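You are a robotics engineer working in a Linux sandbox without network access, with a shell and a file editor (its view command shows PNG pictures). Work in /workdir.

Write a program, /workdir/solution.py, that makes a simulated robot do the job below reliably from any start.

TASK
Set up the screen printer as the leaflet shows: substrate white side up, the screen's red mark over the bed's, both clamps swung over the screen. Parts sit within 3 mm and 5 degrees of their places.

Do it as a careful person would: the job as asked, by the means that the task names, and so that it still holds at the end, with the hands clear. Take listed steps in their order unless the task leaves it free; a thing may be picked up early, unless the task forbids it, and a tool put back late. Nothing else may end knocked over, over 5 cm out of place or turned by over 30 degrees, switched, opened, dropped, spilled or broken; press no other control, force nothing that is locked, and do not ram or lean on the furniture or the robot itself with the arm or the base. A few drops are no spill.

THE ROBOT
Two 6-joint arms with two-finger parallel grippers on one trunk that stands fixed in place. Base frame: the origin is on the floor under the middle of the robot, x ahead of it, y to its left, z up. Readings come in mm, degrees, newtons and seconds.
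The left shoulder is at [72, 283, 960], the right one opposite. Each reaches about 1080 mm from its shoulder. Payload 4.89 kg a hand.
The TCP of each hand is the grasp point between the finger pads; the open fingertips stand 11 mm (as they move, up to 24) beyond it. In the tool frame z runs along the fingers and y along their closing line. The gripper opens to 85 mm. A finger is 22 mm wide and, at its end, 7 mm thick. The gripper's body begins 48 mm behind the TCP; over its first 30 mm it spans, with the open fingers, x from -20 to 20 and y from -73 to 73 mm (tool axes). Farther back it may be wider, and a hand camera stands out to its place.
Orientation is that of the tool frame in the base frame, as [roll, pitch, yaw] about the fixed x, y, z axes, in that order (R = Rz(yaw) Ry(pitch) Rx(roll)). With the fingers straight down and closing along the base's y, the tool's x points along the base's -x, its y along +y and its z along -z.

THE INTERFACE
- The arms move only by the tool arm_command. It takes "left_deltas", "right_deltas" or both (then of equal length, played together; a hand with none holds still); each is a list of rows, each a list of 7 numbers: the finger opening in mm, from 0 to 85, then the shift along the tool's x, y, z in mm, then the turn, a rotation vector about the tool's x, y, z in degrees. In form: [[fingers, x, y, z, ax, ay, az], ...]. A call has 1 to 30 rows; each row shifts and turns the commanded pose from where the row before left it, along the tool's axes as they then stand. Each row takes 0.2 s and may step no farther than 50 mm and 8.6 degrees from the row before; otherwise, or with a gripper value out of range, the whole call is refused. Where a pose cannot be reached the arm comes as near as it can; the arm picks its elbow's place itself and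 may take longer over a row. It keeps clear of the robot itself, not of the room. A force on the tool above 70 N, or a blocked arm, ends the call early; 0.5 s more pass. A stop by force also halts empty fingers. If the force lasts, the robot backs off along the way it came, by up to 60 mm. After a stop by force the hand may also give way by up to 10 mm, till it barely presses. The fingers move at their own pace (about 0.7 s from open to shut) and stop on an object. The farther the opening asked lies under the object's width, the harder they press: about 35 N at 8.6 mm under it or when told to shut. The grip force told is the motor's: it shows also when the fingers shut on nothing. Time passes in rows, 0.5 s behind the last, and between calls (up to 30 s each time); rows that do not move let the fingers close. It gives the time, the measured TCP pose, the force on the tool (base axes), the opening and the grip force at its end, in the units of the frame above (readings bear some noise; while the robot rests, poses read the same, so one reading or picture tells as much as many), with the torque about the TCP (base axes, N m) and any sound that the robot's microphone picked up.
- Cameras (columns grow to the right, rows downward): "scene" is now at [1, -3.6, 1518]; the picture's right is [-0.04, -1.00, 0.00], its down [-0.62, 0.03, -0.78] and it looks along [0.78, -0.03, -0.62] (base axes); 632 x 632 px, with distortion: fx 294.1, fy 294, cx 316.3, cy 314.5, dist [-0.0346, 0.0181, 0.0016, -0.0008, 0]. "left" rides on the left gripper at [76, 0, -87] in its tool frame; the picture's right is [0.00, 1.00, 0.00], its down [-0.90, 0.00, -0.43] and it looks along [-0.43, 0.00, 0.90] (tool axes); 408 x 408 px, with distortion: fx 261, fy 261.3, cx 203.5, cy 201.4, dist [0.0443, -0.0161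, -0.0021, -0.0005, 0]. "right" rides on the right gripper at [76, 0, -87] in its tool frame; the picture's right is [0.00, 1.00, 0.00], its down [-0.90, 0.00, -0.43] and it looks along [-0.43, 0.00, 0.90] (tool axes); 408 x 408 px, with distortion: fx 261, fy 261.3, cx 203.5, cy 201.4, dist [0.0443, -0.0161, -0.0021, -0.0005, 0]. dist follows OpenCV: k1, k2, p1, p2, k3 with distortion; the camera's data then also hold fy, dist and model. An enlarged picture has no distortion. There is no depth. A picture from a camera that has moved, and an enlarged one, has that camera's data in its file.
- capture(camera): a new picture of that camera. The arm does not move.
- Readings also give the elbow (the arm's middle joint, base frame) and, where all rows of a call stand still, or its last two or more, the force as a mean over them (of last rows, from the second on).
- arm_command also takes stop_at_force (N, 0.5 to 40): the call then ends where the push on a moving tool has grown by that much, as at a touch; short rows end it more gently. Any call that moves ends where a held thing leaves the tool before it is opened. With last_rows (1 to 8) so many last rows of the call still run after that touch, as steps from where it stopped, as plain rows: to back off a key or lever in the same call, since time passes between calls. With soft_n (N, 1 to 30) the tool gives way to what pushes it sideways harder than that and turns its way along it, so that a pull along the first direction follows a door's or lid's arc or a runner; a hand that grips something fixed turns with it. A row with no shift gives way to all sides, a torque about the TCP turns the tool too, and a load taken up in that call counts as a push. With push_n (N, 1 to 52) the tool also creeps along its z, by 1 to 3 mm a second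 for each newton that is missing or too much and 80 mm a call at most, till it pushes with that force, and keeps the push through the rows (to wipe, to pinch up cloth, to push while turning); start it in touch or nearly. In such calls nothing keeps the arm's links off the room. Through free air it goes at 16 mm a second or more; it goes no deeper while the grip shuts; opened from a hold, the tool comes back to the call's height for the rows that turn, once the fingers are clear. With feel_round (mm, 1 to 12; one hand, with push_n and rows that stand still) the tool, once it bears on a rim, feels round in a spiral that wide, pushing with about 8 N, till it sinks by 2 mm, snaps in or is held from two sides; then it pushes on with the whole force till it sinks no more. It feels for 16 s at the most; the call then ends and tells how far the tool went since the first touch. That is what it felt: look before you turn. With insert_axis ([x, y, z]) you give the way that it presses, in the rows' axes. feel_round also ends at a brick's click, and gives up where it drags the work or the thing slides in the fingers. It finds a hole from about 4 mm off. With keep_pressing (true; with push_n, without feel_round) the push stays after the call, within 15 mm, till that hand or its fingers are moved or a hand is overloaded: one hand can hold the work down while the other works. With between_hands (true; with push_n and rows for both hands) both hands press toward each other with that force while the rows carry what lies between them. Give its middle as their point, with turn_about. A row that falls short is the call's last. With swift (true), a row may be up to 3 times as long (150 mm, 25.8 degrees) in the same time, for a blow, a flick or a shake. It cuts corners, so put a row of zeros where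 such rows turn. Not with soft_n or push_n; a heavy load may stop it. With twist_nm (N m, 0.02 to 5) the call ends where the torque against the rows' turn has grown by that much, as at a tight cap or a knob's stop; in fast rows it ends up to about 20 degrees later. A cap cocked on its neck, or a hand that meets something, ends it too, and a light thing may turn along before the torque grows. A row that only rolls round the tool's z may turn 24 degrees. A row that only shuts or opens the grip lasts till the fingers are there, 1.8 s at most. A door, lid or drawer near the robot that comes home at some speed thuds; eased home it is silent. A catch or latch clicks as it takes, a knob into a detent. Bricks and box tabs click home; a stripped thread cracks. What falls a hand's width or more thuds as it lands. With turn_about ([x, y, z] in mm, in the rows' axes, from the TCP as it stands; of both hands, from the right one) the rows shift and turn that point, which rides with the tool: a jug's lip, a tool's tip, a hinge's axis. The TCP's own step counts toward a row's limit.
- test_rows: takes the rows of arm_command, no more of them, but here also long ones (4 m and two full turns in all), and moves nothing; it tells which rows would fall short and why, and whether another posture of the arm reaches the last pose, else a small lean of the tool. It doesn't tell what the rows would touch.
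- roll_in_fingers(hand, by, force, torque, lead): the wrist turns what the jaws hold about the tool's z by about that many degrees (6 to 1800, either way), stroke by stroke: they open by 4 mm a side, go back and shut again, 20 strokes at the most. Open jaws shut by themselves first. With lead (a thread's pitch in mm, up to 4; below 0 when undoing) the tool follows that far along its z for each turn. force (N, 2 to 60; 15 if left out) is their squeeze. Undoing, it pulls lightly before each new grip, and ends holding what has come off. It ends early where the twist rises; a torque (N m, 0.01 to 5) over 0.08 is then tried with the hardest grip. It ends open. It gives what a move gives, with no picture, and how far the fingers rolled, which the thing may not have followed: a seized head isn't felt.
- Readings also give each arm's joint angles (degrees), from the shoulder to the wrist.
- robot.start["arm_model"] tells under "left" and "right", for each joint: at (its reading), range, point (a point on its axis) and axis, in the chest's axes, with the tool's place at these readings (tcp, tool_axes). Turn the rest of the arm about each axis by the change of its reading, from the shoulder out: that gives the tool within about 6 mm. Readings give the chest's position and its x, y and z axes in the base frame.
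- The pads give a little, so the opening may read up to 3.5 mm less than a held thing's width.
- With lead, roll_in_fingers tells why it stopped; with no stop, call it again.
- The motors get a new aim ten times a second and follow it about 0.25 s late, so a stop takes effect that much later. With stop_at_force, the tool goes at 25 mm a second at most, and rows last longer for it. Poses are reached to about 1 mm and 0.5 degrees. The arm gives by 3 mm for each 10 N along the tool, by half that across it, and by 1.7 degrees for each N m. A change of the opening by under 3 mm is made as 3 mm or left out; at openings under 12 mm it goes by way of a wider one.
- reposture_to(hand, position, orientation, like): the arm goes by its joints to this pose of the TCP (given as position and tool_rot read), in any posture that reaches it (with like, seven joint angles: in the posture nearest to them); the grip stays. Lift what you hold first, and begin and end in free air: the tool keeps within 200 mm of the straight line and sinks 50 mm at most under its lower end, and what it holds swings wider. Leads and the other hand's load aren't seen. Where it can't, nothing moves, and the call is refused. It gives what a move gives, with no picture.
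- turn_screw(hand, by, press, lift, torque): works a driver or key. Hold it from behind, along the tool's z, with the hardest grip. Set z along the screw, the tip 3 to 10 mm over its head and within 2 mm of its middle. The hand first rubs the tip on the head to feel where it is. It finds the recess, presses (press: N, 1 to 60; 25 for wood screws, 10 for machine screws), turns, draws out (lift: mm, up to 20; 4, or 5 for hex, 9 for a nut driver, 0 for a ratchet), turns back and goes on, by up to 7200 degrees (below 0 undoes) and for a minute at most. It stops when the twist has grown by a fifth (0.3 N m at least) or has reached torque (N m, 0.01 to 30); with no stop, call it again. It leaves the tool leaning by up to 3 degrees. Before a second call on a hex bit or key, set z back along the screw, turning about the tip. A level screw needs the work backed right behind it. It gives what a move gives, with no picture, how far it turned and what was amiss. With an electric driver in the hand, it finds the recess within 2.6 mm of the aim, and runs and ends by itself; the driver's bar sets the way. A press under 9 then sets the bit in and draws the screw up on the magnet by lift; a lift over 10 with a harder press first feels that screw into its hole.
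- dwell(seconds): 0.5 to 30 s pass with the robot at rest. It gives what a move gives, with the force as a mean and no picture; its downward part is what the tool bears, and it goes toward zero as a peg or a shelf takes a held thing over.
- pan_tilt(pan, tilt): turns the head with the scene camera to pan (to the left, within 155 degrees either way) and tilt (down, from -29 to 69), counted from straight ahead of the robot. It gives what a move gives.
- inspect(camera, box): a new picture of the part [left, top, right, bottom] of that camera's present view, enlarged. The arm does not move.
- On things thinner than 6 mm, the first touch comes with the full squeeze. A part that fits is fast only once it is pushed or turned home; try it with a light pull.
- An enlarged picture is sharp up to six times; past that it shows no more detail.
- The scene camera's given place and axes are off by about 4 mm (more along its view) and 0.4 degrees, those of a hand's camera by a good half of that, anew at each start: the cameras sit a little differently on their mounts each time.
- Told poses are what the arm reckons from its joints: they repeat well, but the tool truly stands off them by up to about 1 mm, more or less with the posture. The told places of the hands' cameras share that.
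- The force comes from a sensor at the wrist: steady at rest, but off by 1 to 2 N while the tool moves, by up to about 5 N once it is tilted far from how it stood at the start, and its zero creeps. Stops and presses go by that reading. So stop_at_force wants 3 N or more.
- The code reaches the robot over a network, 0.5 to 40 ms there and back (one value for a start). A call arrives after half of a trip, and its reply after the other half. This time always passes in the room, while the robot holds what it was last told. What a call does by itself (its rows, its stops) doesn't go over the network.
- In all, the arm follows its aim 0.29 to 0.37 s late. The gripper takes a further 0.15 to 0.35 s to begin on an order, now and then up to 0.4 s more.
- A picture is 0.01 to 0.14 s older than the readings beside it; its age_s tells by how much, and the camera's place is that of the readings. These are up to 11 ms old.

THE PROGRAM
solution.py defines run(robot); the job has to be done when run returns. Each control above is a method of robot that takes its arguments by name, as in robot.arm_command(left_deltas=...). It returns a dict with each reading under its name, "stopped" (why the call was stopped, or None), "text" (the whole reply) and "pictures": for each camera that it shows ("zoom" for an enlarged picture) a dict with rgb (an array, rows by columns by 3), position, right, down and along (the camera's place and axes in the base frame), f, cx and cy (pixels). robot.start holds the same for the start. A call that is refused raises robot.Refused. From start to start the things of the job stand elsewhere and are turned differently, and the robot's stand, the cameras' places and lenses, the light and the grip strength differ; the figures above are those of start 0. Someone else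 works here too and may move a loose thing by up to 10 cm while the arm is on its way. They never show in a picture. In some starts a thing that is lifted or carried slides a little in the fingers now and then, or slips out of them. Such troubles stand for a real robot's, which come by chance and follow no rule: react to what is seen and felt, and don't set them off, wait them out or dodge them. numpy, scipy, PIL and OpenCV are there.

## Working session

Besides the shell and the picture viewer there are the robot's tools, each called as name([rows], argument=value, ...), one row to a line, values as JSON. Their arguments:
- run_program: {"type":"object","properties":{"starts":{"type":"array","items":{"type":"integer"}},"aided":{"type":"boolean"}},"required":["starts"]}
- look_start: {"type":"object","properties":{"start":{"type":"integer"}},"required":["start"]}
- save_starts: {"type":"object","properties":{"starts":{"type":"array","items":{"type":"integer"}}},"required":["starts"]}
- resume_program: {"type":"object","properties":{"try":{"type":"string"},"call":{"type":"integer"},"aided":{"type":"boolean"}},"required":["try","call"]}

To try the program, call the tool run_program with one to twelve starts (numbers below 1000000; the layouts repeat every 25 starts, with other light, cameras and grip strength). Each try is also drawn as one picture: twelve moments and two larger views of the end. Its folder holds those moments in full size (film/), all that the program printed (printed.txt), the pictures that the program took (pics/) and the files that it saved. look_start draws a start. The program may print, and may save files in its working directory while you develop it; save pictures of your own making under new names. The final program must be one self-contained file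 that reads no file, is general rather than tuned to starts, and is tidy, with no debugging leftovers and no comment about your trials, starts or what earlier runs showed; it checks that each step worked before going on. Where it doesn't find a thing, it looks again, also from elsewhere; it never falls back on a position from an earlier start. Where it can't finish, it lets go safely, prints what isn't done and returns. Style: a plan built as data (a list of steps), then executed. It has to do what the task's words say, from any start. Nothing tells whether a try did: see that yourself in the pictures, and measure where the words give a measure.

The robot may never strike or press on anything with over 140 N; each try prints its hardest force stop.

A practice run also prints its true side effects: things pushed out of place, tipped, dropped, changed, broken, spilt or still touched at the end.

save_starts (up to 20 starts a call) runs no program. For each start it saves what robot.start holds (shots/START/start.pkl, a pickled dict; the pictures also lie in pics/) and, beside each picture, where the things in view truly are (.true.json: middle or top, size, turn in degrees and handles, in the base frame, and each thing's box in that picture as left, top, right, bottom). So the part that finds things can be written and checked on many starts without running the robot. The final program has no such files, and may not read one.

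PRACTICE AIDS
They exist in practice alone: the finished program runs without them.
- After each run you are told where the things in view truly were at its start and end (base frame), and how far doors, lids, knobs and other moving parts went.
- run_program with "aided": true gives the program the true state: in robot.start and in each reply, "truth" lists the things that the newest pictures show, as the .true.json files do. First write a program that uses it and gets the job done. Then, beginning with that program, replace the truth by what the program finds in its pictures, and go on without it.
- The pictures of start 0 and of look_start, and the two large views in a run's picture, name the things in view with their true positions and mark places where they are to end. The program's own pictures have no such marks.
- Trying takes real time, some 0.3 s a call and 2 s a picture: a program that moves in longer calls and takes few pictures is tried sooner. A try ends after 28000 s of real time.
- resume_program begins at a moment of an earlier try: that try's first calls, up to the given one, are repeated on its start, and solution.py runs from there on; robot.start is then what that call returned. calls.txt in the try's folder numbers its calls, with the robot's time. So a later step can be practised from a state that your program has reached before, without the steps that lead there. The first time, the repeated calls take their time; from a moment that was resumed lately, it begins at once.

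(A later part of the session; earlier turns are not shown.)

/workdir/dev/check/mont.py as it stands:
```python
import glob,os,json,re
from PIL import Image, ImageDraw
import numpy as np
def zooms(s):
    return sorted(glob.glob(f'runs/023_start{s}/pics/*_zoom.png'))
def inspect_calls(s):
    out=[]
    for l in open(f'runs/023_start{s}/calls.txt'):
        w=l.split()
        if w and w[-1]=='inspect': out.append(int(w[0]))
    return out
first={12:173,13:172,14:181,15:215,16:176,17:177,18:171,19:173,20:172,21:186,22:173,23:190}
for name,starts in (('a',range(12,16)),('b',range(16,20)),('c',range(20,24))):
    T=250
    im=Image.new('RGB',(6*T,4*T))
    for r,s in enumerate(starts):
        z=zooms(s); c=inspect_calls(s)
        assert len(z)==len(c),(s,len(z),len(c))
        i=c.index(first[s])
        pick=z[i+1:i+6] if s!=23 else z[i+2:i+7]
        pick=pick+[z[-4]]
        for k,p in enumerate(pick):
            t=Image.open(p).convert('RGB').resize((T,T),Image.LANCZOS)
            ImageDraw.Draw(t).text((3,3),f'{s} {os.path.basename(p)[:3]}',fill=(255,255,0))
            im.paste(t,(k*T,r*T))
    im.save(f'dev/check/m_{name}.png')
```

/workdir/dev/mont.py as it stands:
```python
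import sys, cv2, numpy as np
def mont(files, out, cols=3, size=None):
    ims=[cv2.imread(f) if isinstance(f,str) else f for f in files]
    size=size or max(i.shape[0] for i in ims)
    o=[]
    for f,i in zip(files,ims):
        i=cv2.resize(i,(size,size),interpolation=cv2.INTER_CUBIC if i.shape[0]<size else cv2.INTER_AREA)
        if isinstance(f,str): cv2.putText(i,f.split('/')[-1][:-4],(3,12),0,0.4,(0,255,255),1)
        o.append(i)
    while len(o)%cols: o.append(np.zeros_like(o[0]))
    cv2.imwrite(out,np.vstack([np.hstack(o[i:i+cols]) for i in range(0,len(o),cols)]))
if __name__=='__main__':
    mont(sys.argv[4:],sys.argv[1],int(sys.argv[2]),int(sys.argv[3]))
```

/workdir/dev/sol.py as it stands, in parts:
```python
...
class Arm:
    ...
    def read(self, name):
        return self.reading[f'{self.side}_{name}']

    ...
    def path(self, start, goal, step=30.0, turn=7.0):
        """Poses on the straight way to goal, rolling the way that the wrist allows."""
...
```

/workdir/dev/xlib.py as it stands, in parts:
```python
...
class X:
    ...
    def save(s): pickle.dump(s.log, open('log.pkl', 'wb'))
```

View /workdir/dev/check/m_a.png

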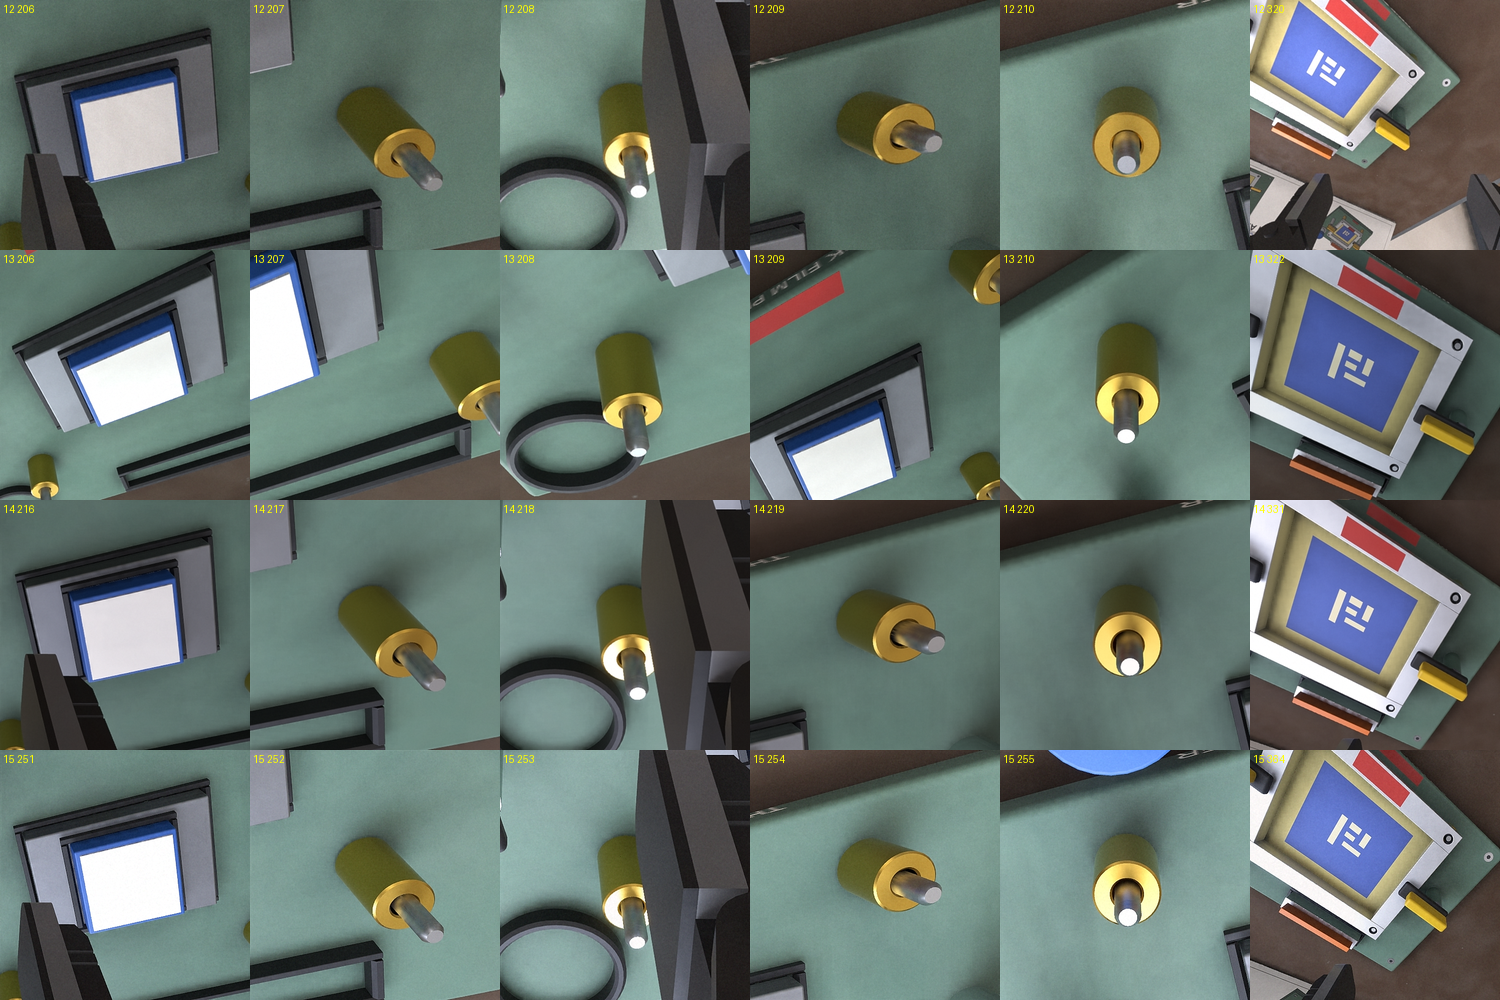

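View /workdir/dev/check/m_b.png

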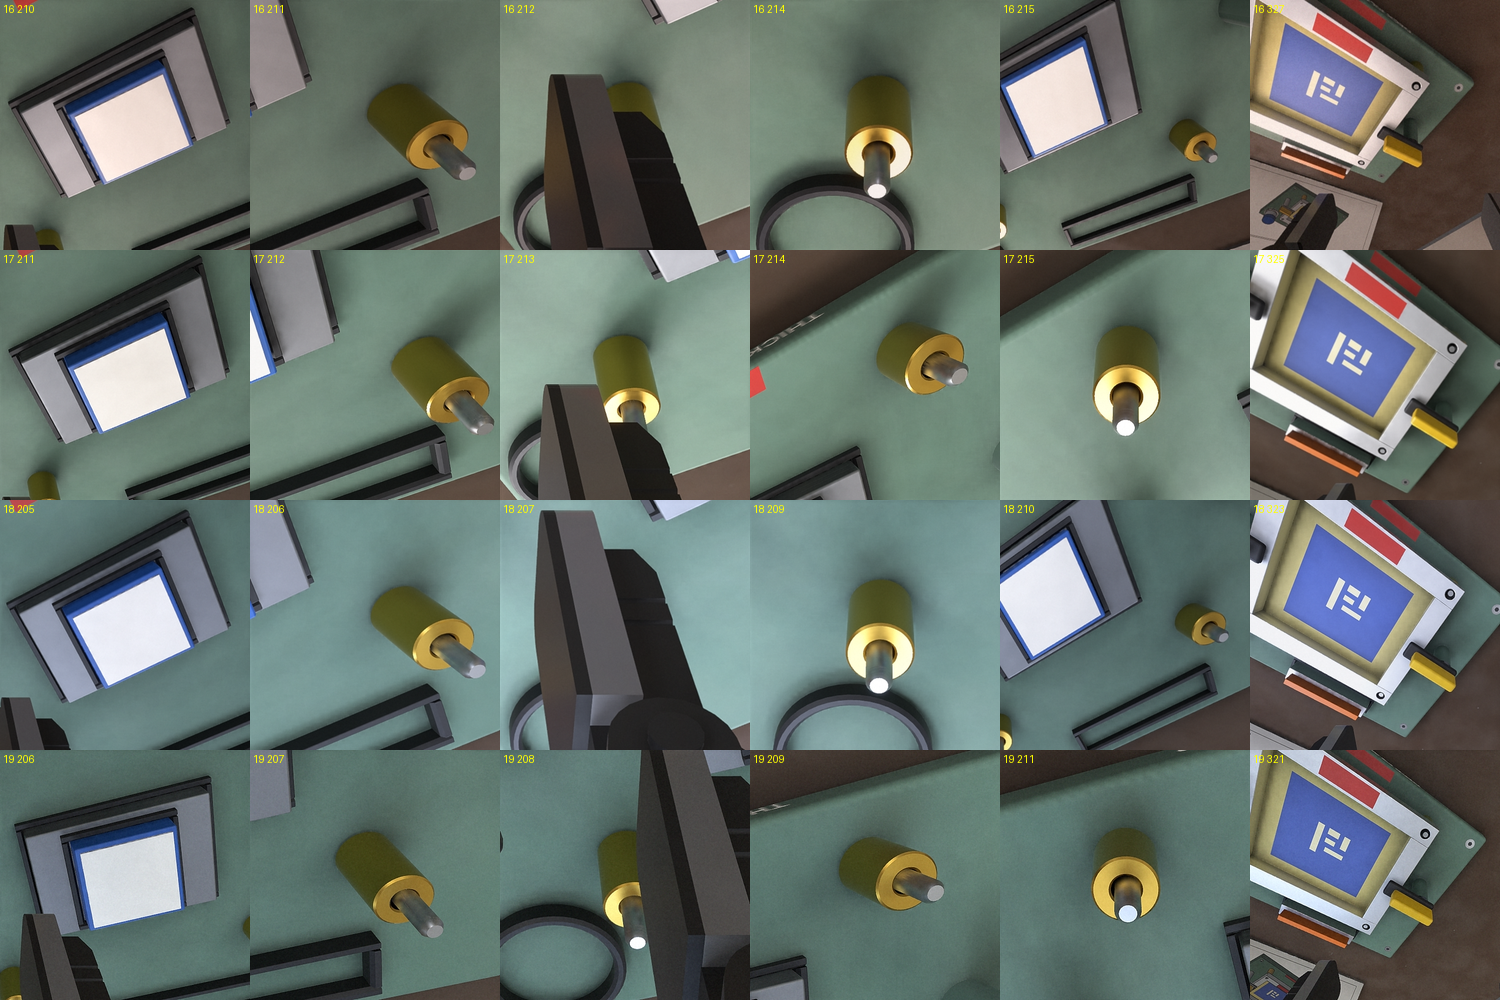

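View /workdir/dev/check/m_c.png

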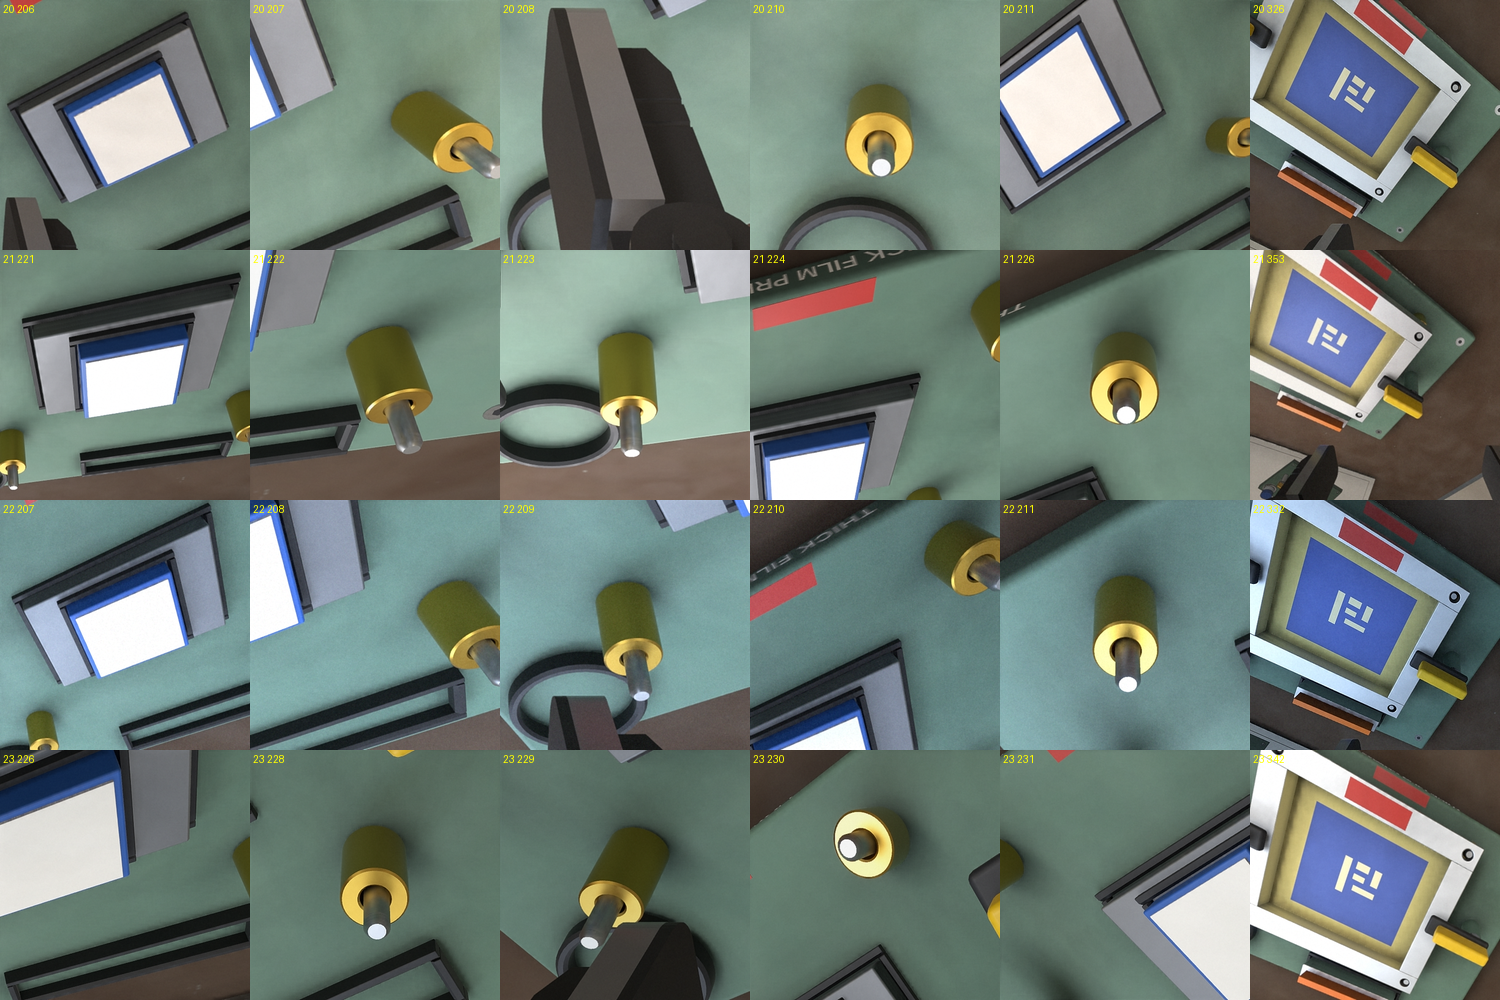

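```bash
cd /workdir; cat > dev/check/mont2.py <<'E'
import glob,os
from PIL import Image, ImageDraw
exec(open('dev/check/mont.py').read().split("for name,starts")[0])
starts=[13,16,18,20,21,22,23]
T=170
im=Image.new('RGB',(9*T,len(starts)*T))
for r,s in enumerate(starts):
    z=zooms(s); c=inspect_calls(s)
    i=c.index(first[s])
    pick=z[i+2:i+11]
    for k,p in enumerate(pick):
        t=Image.open(p).convert('RGB').resize((T,T),Image.LANCZOS)
        ImageDraw.Draw(t).text((3,3),f'{s} {os.path.basename(p)[:3]}',fill=(255,255,0))
        im.paste(t,(k*T,r*T))
im.save('dev/check/m_d.png')
E
python3 dev/check/mont2.py
```

```text
(no output)
```

View /workdir/dev/check/m_d.png

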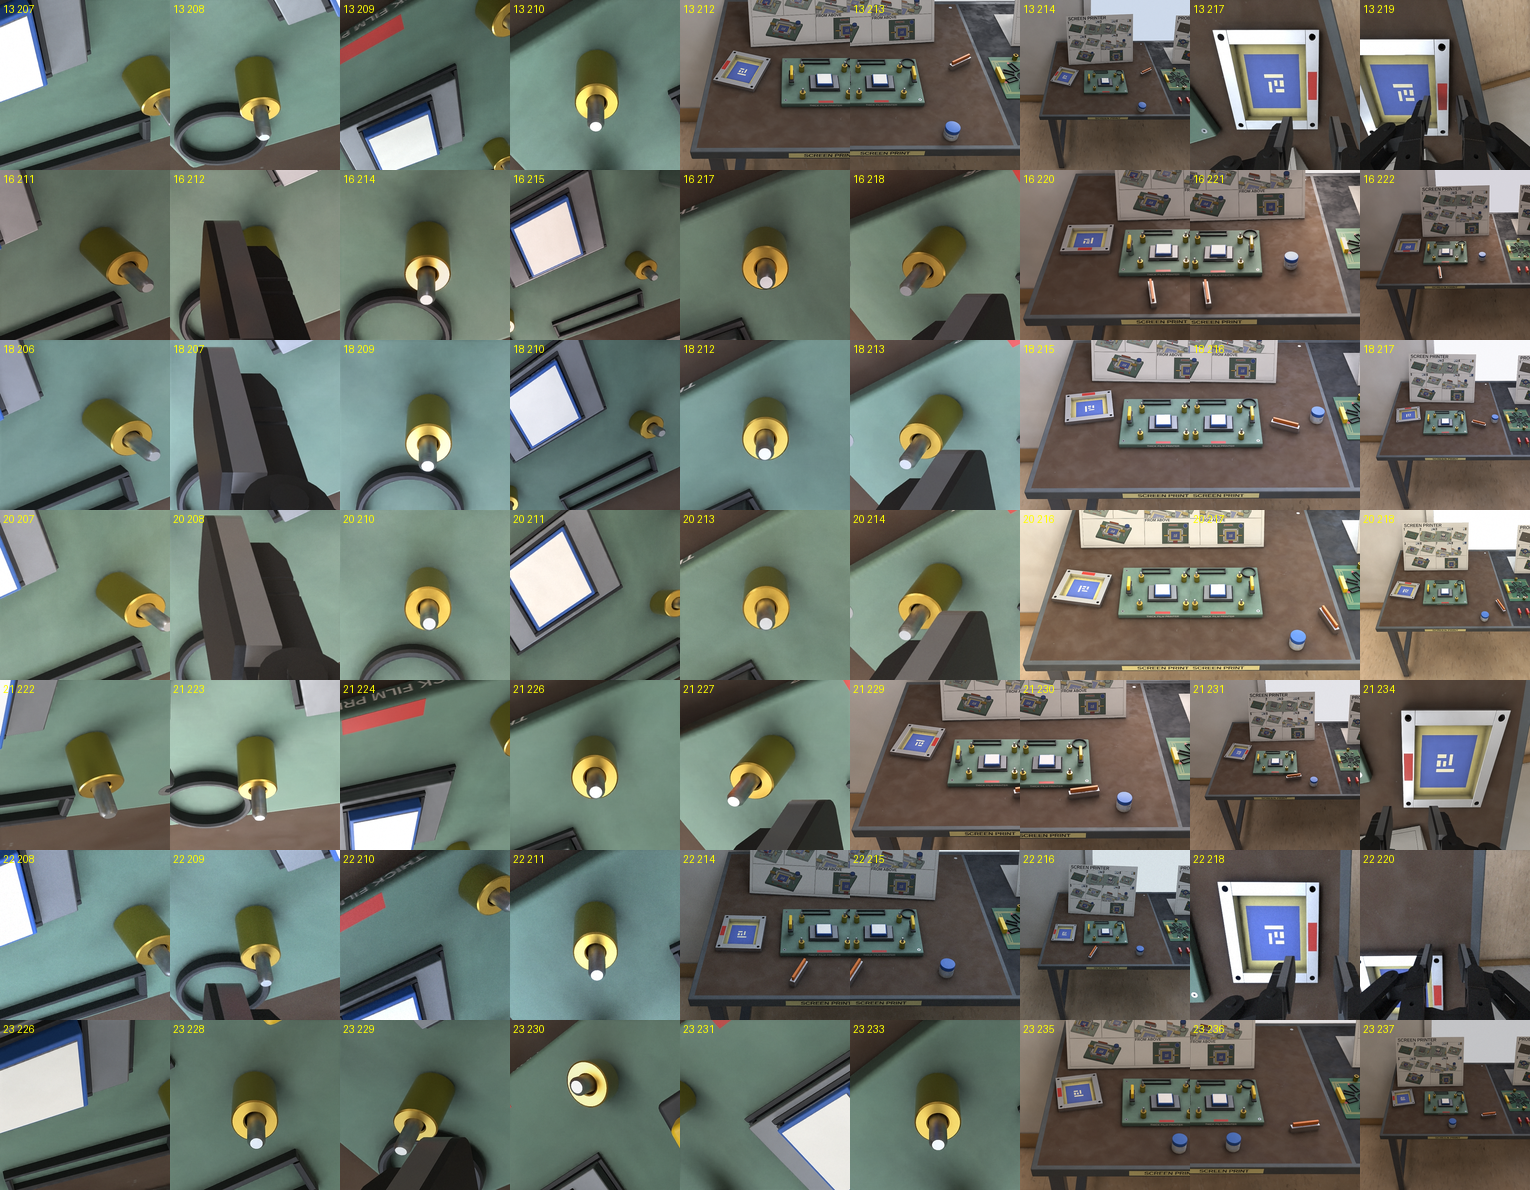

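run_program(starts=[24], aided=false)

```text
start 24: the program ran to its end; ended at 575 s after 302 calls; force stops 0; side effects: none; picture: runs/024_start24/film.png
truly, at the start (base frame, mm): vacuum nest middle [935.0, -194.0, 746.0], turned 113.0 degrees; blank substrate middle [751.0, -255.0, 745.0], turned 57.0 degrees; spacer middle [685.0, -49.0, 751.0], turned 109.0 degrees; spacer middle [594.0, 97.0, 751.0], turned -157.0 degrees; spacer middle [665.0, 112.0, 751.0], turned 125.0 degrees; spacer middle [744.0, -126.0, 751.0], turned 172.0 degrees; printing screen middle [776.0, 278.0, 747.0], turned 176.0 degrees; squeegee middle [693.0, -181.0, 756.0], turned 19.0 degrees; paste pot middle [633.0, 38.0, 758.0], turned 26.0 degrees; red probe middle [649.0, -334.0, 749.0], turned 0.0 degrees; left swing clamp middle [776.0, 142.0, 803.0], turned to 0.0 degrees (shut 0.0, open 90.0); right swing clamp middle [776.0, -42.0, 803.0], turned to 0.0 degrees (shut 0.0, open 90.0); red probe middle [649.0, -376.0, 749.0], turned 0.0 degrees; red probe middle [649.0, -418.0, 749.0], turned 0.0 degrees; red probe middle [649.0, -460.0, 749.0], turned 0.0 degrees
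truly, at the end (base frame, mm): vacuum nest middle [785.0, 49.0, 762.0], turned 90.0 degrees; spacer middle [839.0, 111.0, 767.0], turned 93.0 degrees; spacer middle [731.0, 112.0, 767.0], turned -112.0 degrees; spacer middle [731.0, -12.0, 767.0], turned 140.0 degrees; spacer middle [839.0, -12.0, 767.0], turned 172.0 degrees; printing screen middle [786.0, 50.0, 785.0], turned -90.0 degrees; squeegee middle [879.0, 69.0, 772.0], turned -90.0 degrees; paste pot middle [873.0, -43.0, 774.0], turned -4.0 degrees; thumb nut middle [660.0, -522.0, 747.0], turned -90.0 degrees; red probe middle [649.0, -460.0, 749.0], turned 0.0 degrees; red probe middle [649.0, -418.0, 749.0], turned 0.0 degrees; needle guard middle [660.0, -610.0, 753.0], turned -90.0 degrees; red probe middle [649.0, -376.0, 749.0], turned 0.0 degrees
truly, parts that move: left swing clamp turns from 0 (shut) to 90 (open) degrees: 0 at the start, 0 to 89.6 on the way, 89.6 at the end; right swing clamp turns from 0 (shut) to 90 (open) degrees: 0 at the start, 0 to 89.8 on the way, 89.8 at the end
done: printer found
done: parts looked over
done: nest in the bed's frame
done: substrate in the nest
spacer on pin 1: the spacer is not where it was
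done: spacer on pin 1
done: spacer on pin 2
done: spacer on pin 3
done: spacer on pin 4
done: substrate in the nest, checked again
done: spacer on pin 1, checked again
done: spacer on pin 2, checked again
done: spacer on pin 3, checked again
done: spacer on pin 4, checked again
done: screen on the pins
done: left clamp over the screen
done: right clamp over the screen
done: squeegee in its slot
done: paste pot in its ring
done: left clamp over the screen, checked again
done: right clamp over the screen, checked again
done: squeegee in its slot, checked again
done: paste pot in its ring, checked again
done: hands clear
```

```bash
cd /workdir; cat > dev/check/mont3.py <<'E'
import glob,os
from PIL import Image, ImageDraw
z=sorted(glob.glob('runs/024_start24/pics/*_zoom.png'))
c=[int(l.split()[0]) for l in open('runs/024_start24/calls.txt') if l.split() and l.split()[-1]=='inspect']
i=next(k for k in range(len(c)-4) if c[k]>120 and c[k+3]-c[k]==3)
pick=z[i+1:i+9]+z[-7:]
T=300
im=Image.new('RGB',(5*T,3*T))
for k,p in enumerate(pick):
    t=Image.open(p).convert('RGB').resize((T,T),Image.LANCZOS)
    ImageDraw.Draw(t).text((3,3),os.path.basename(p)[:3],fill=(255,255,0))
    im.paste(t,(k%5*T,k//5*T))
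im.save('dev/check/m_e.png')
E
python3 dev/check/mont3.py; cmp solution.py runs/024_start24/solution.py && echo same; grep -nE "open\(|pickle|truth|imread|imwrite|np\.load|\.save\(" solution.py; grep -h -v '^done' runs/023_start*/printed.txt runs/024_start24/printed.txt
```

```text
same
nest in the bed's frame: the vacuum nest is not where it was
spacer on pin 4: stopped in row 5 (left hand): the held thing left the tool; the commanded pose is now the measured one
nest in the bed's frame: stopped in row 6 (right hand): the held thing left the tool; the commanded pose is now the measured one
squeegee in its slot: stopped in row 6 (left hand): the held thing left the tool; the commanded pose is now the measured one
screen on the pins: the screen is not where it was
nest in the bed's frame: stopped in row 7 (right hand): the held thing left the tool; the commanded pose is now the measured one
spacer on pin 1: the spacer is not where it was
```

View /workdir/dev/check/m_e.png

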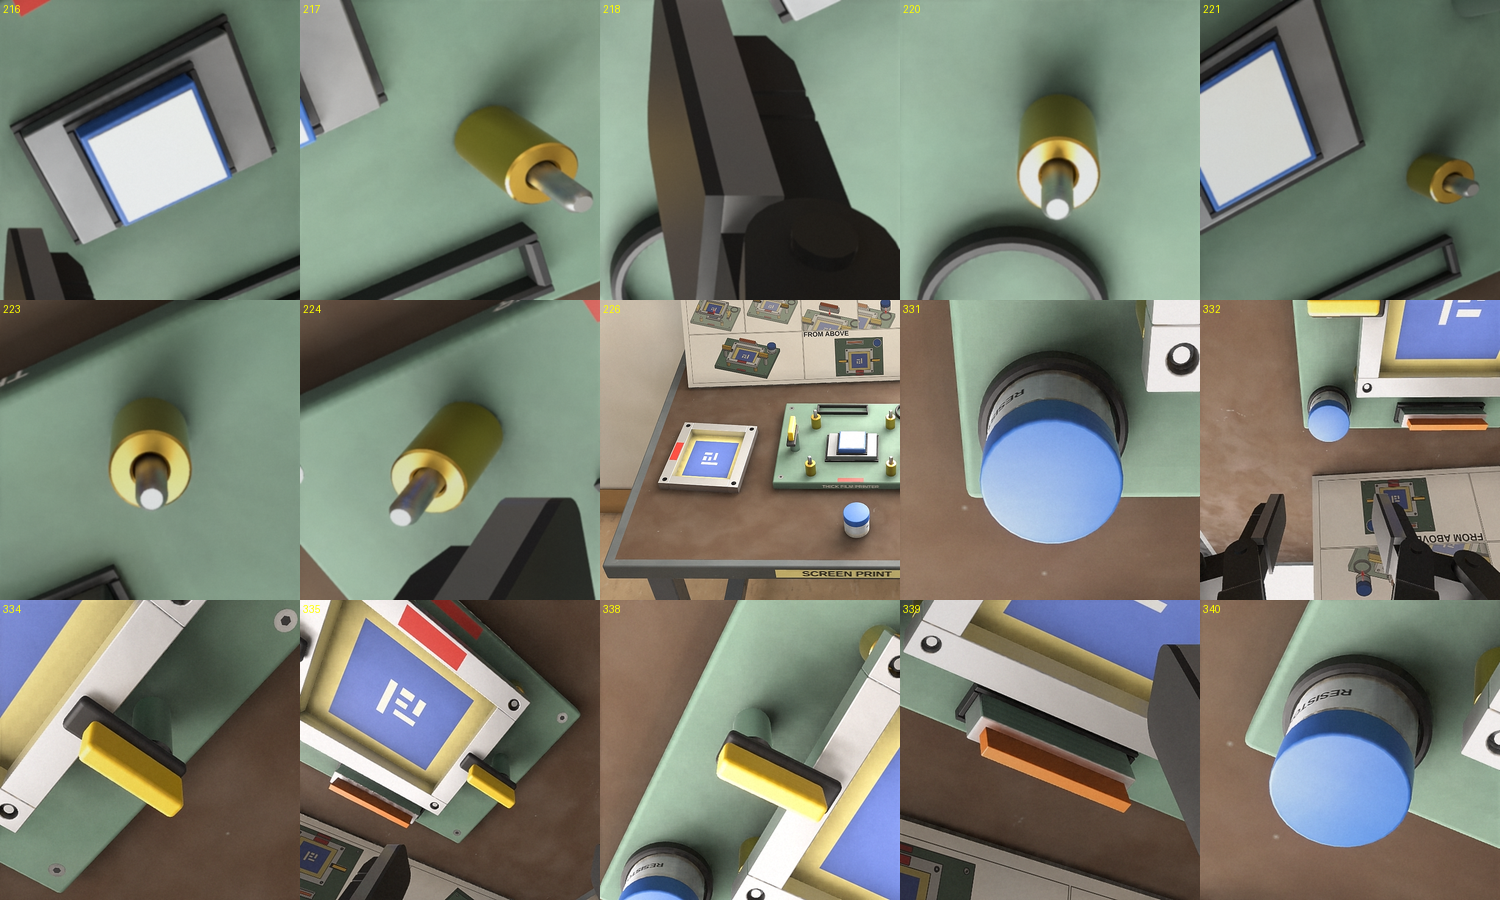

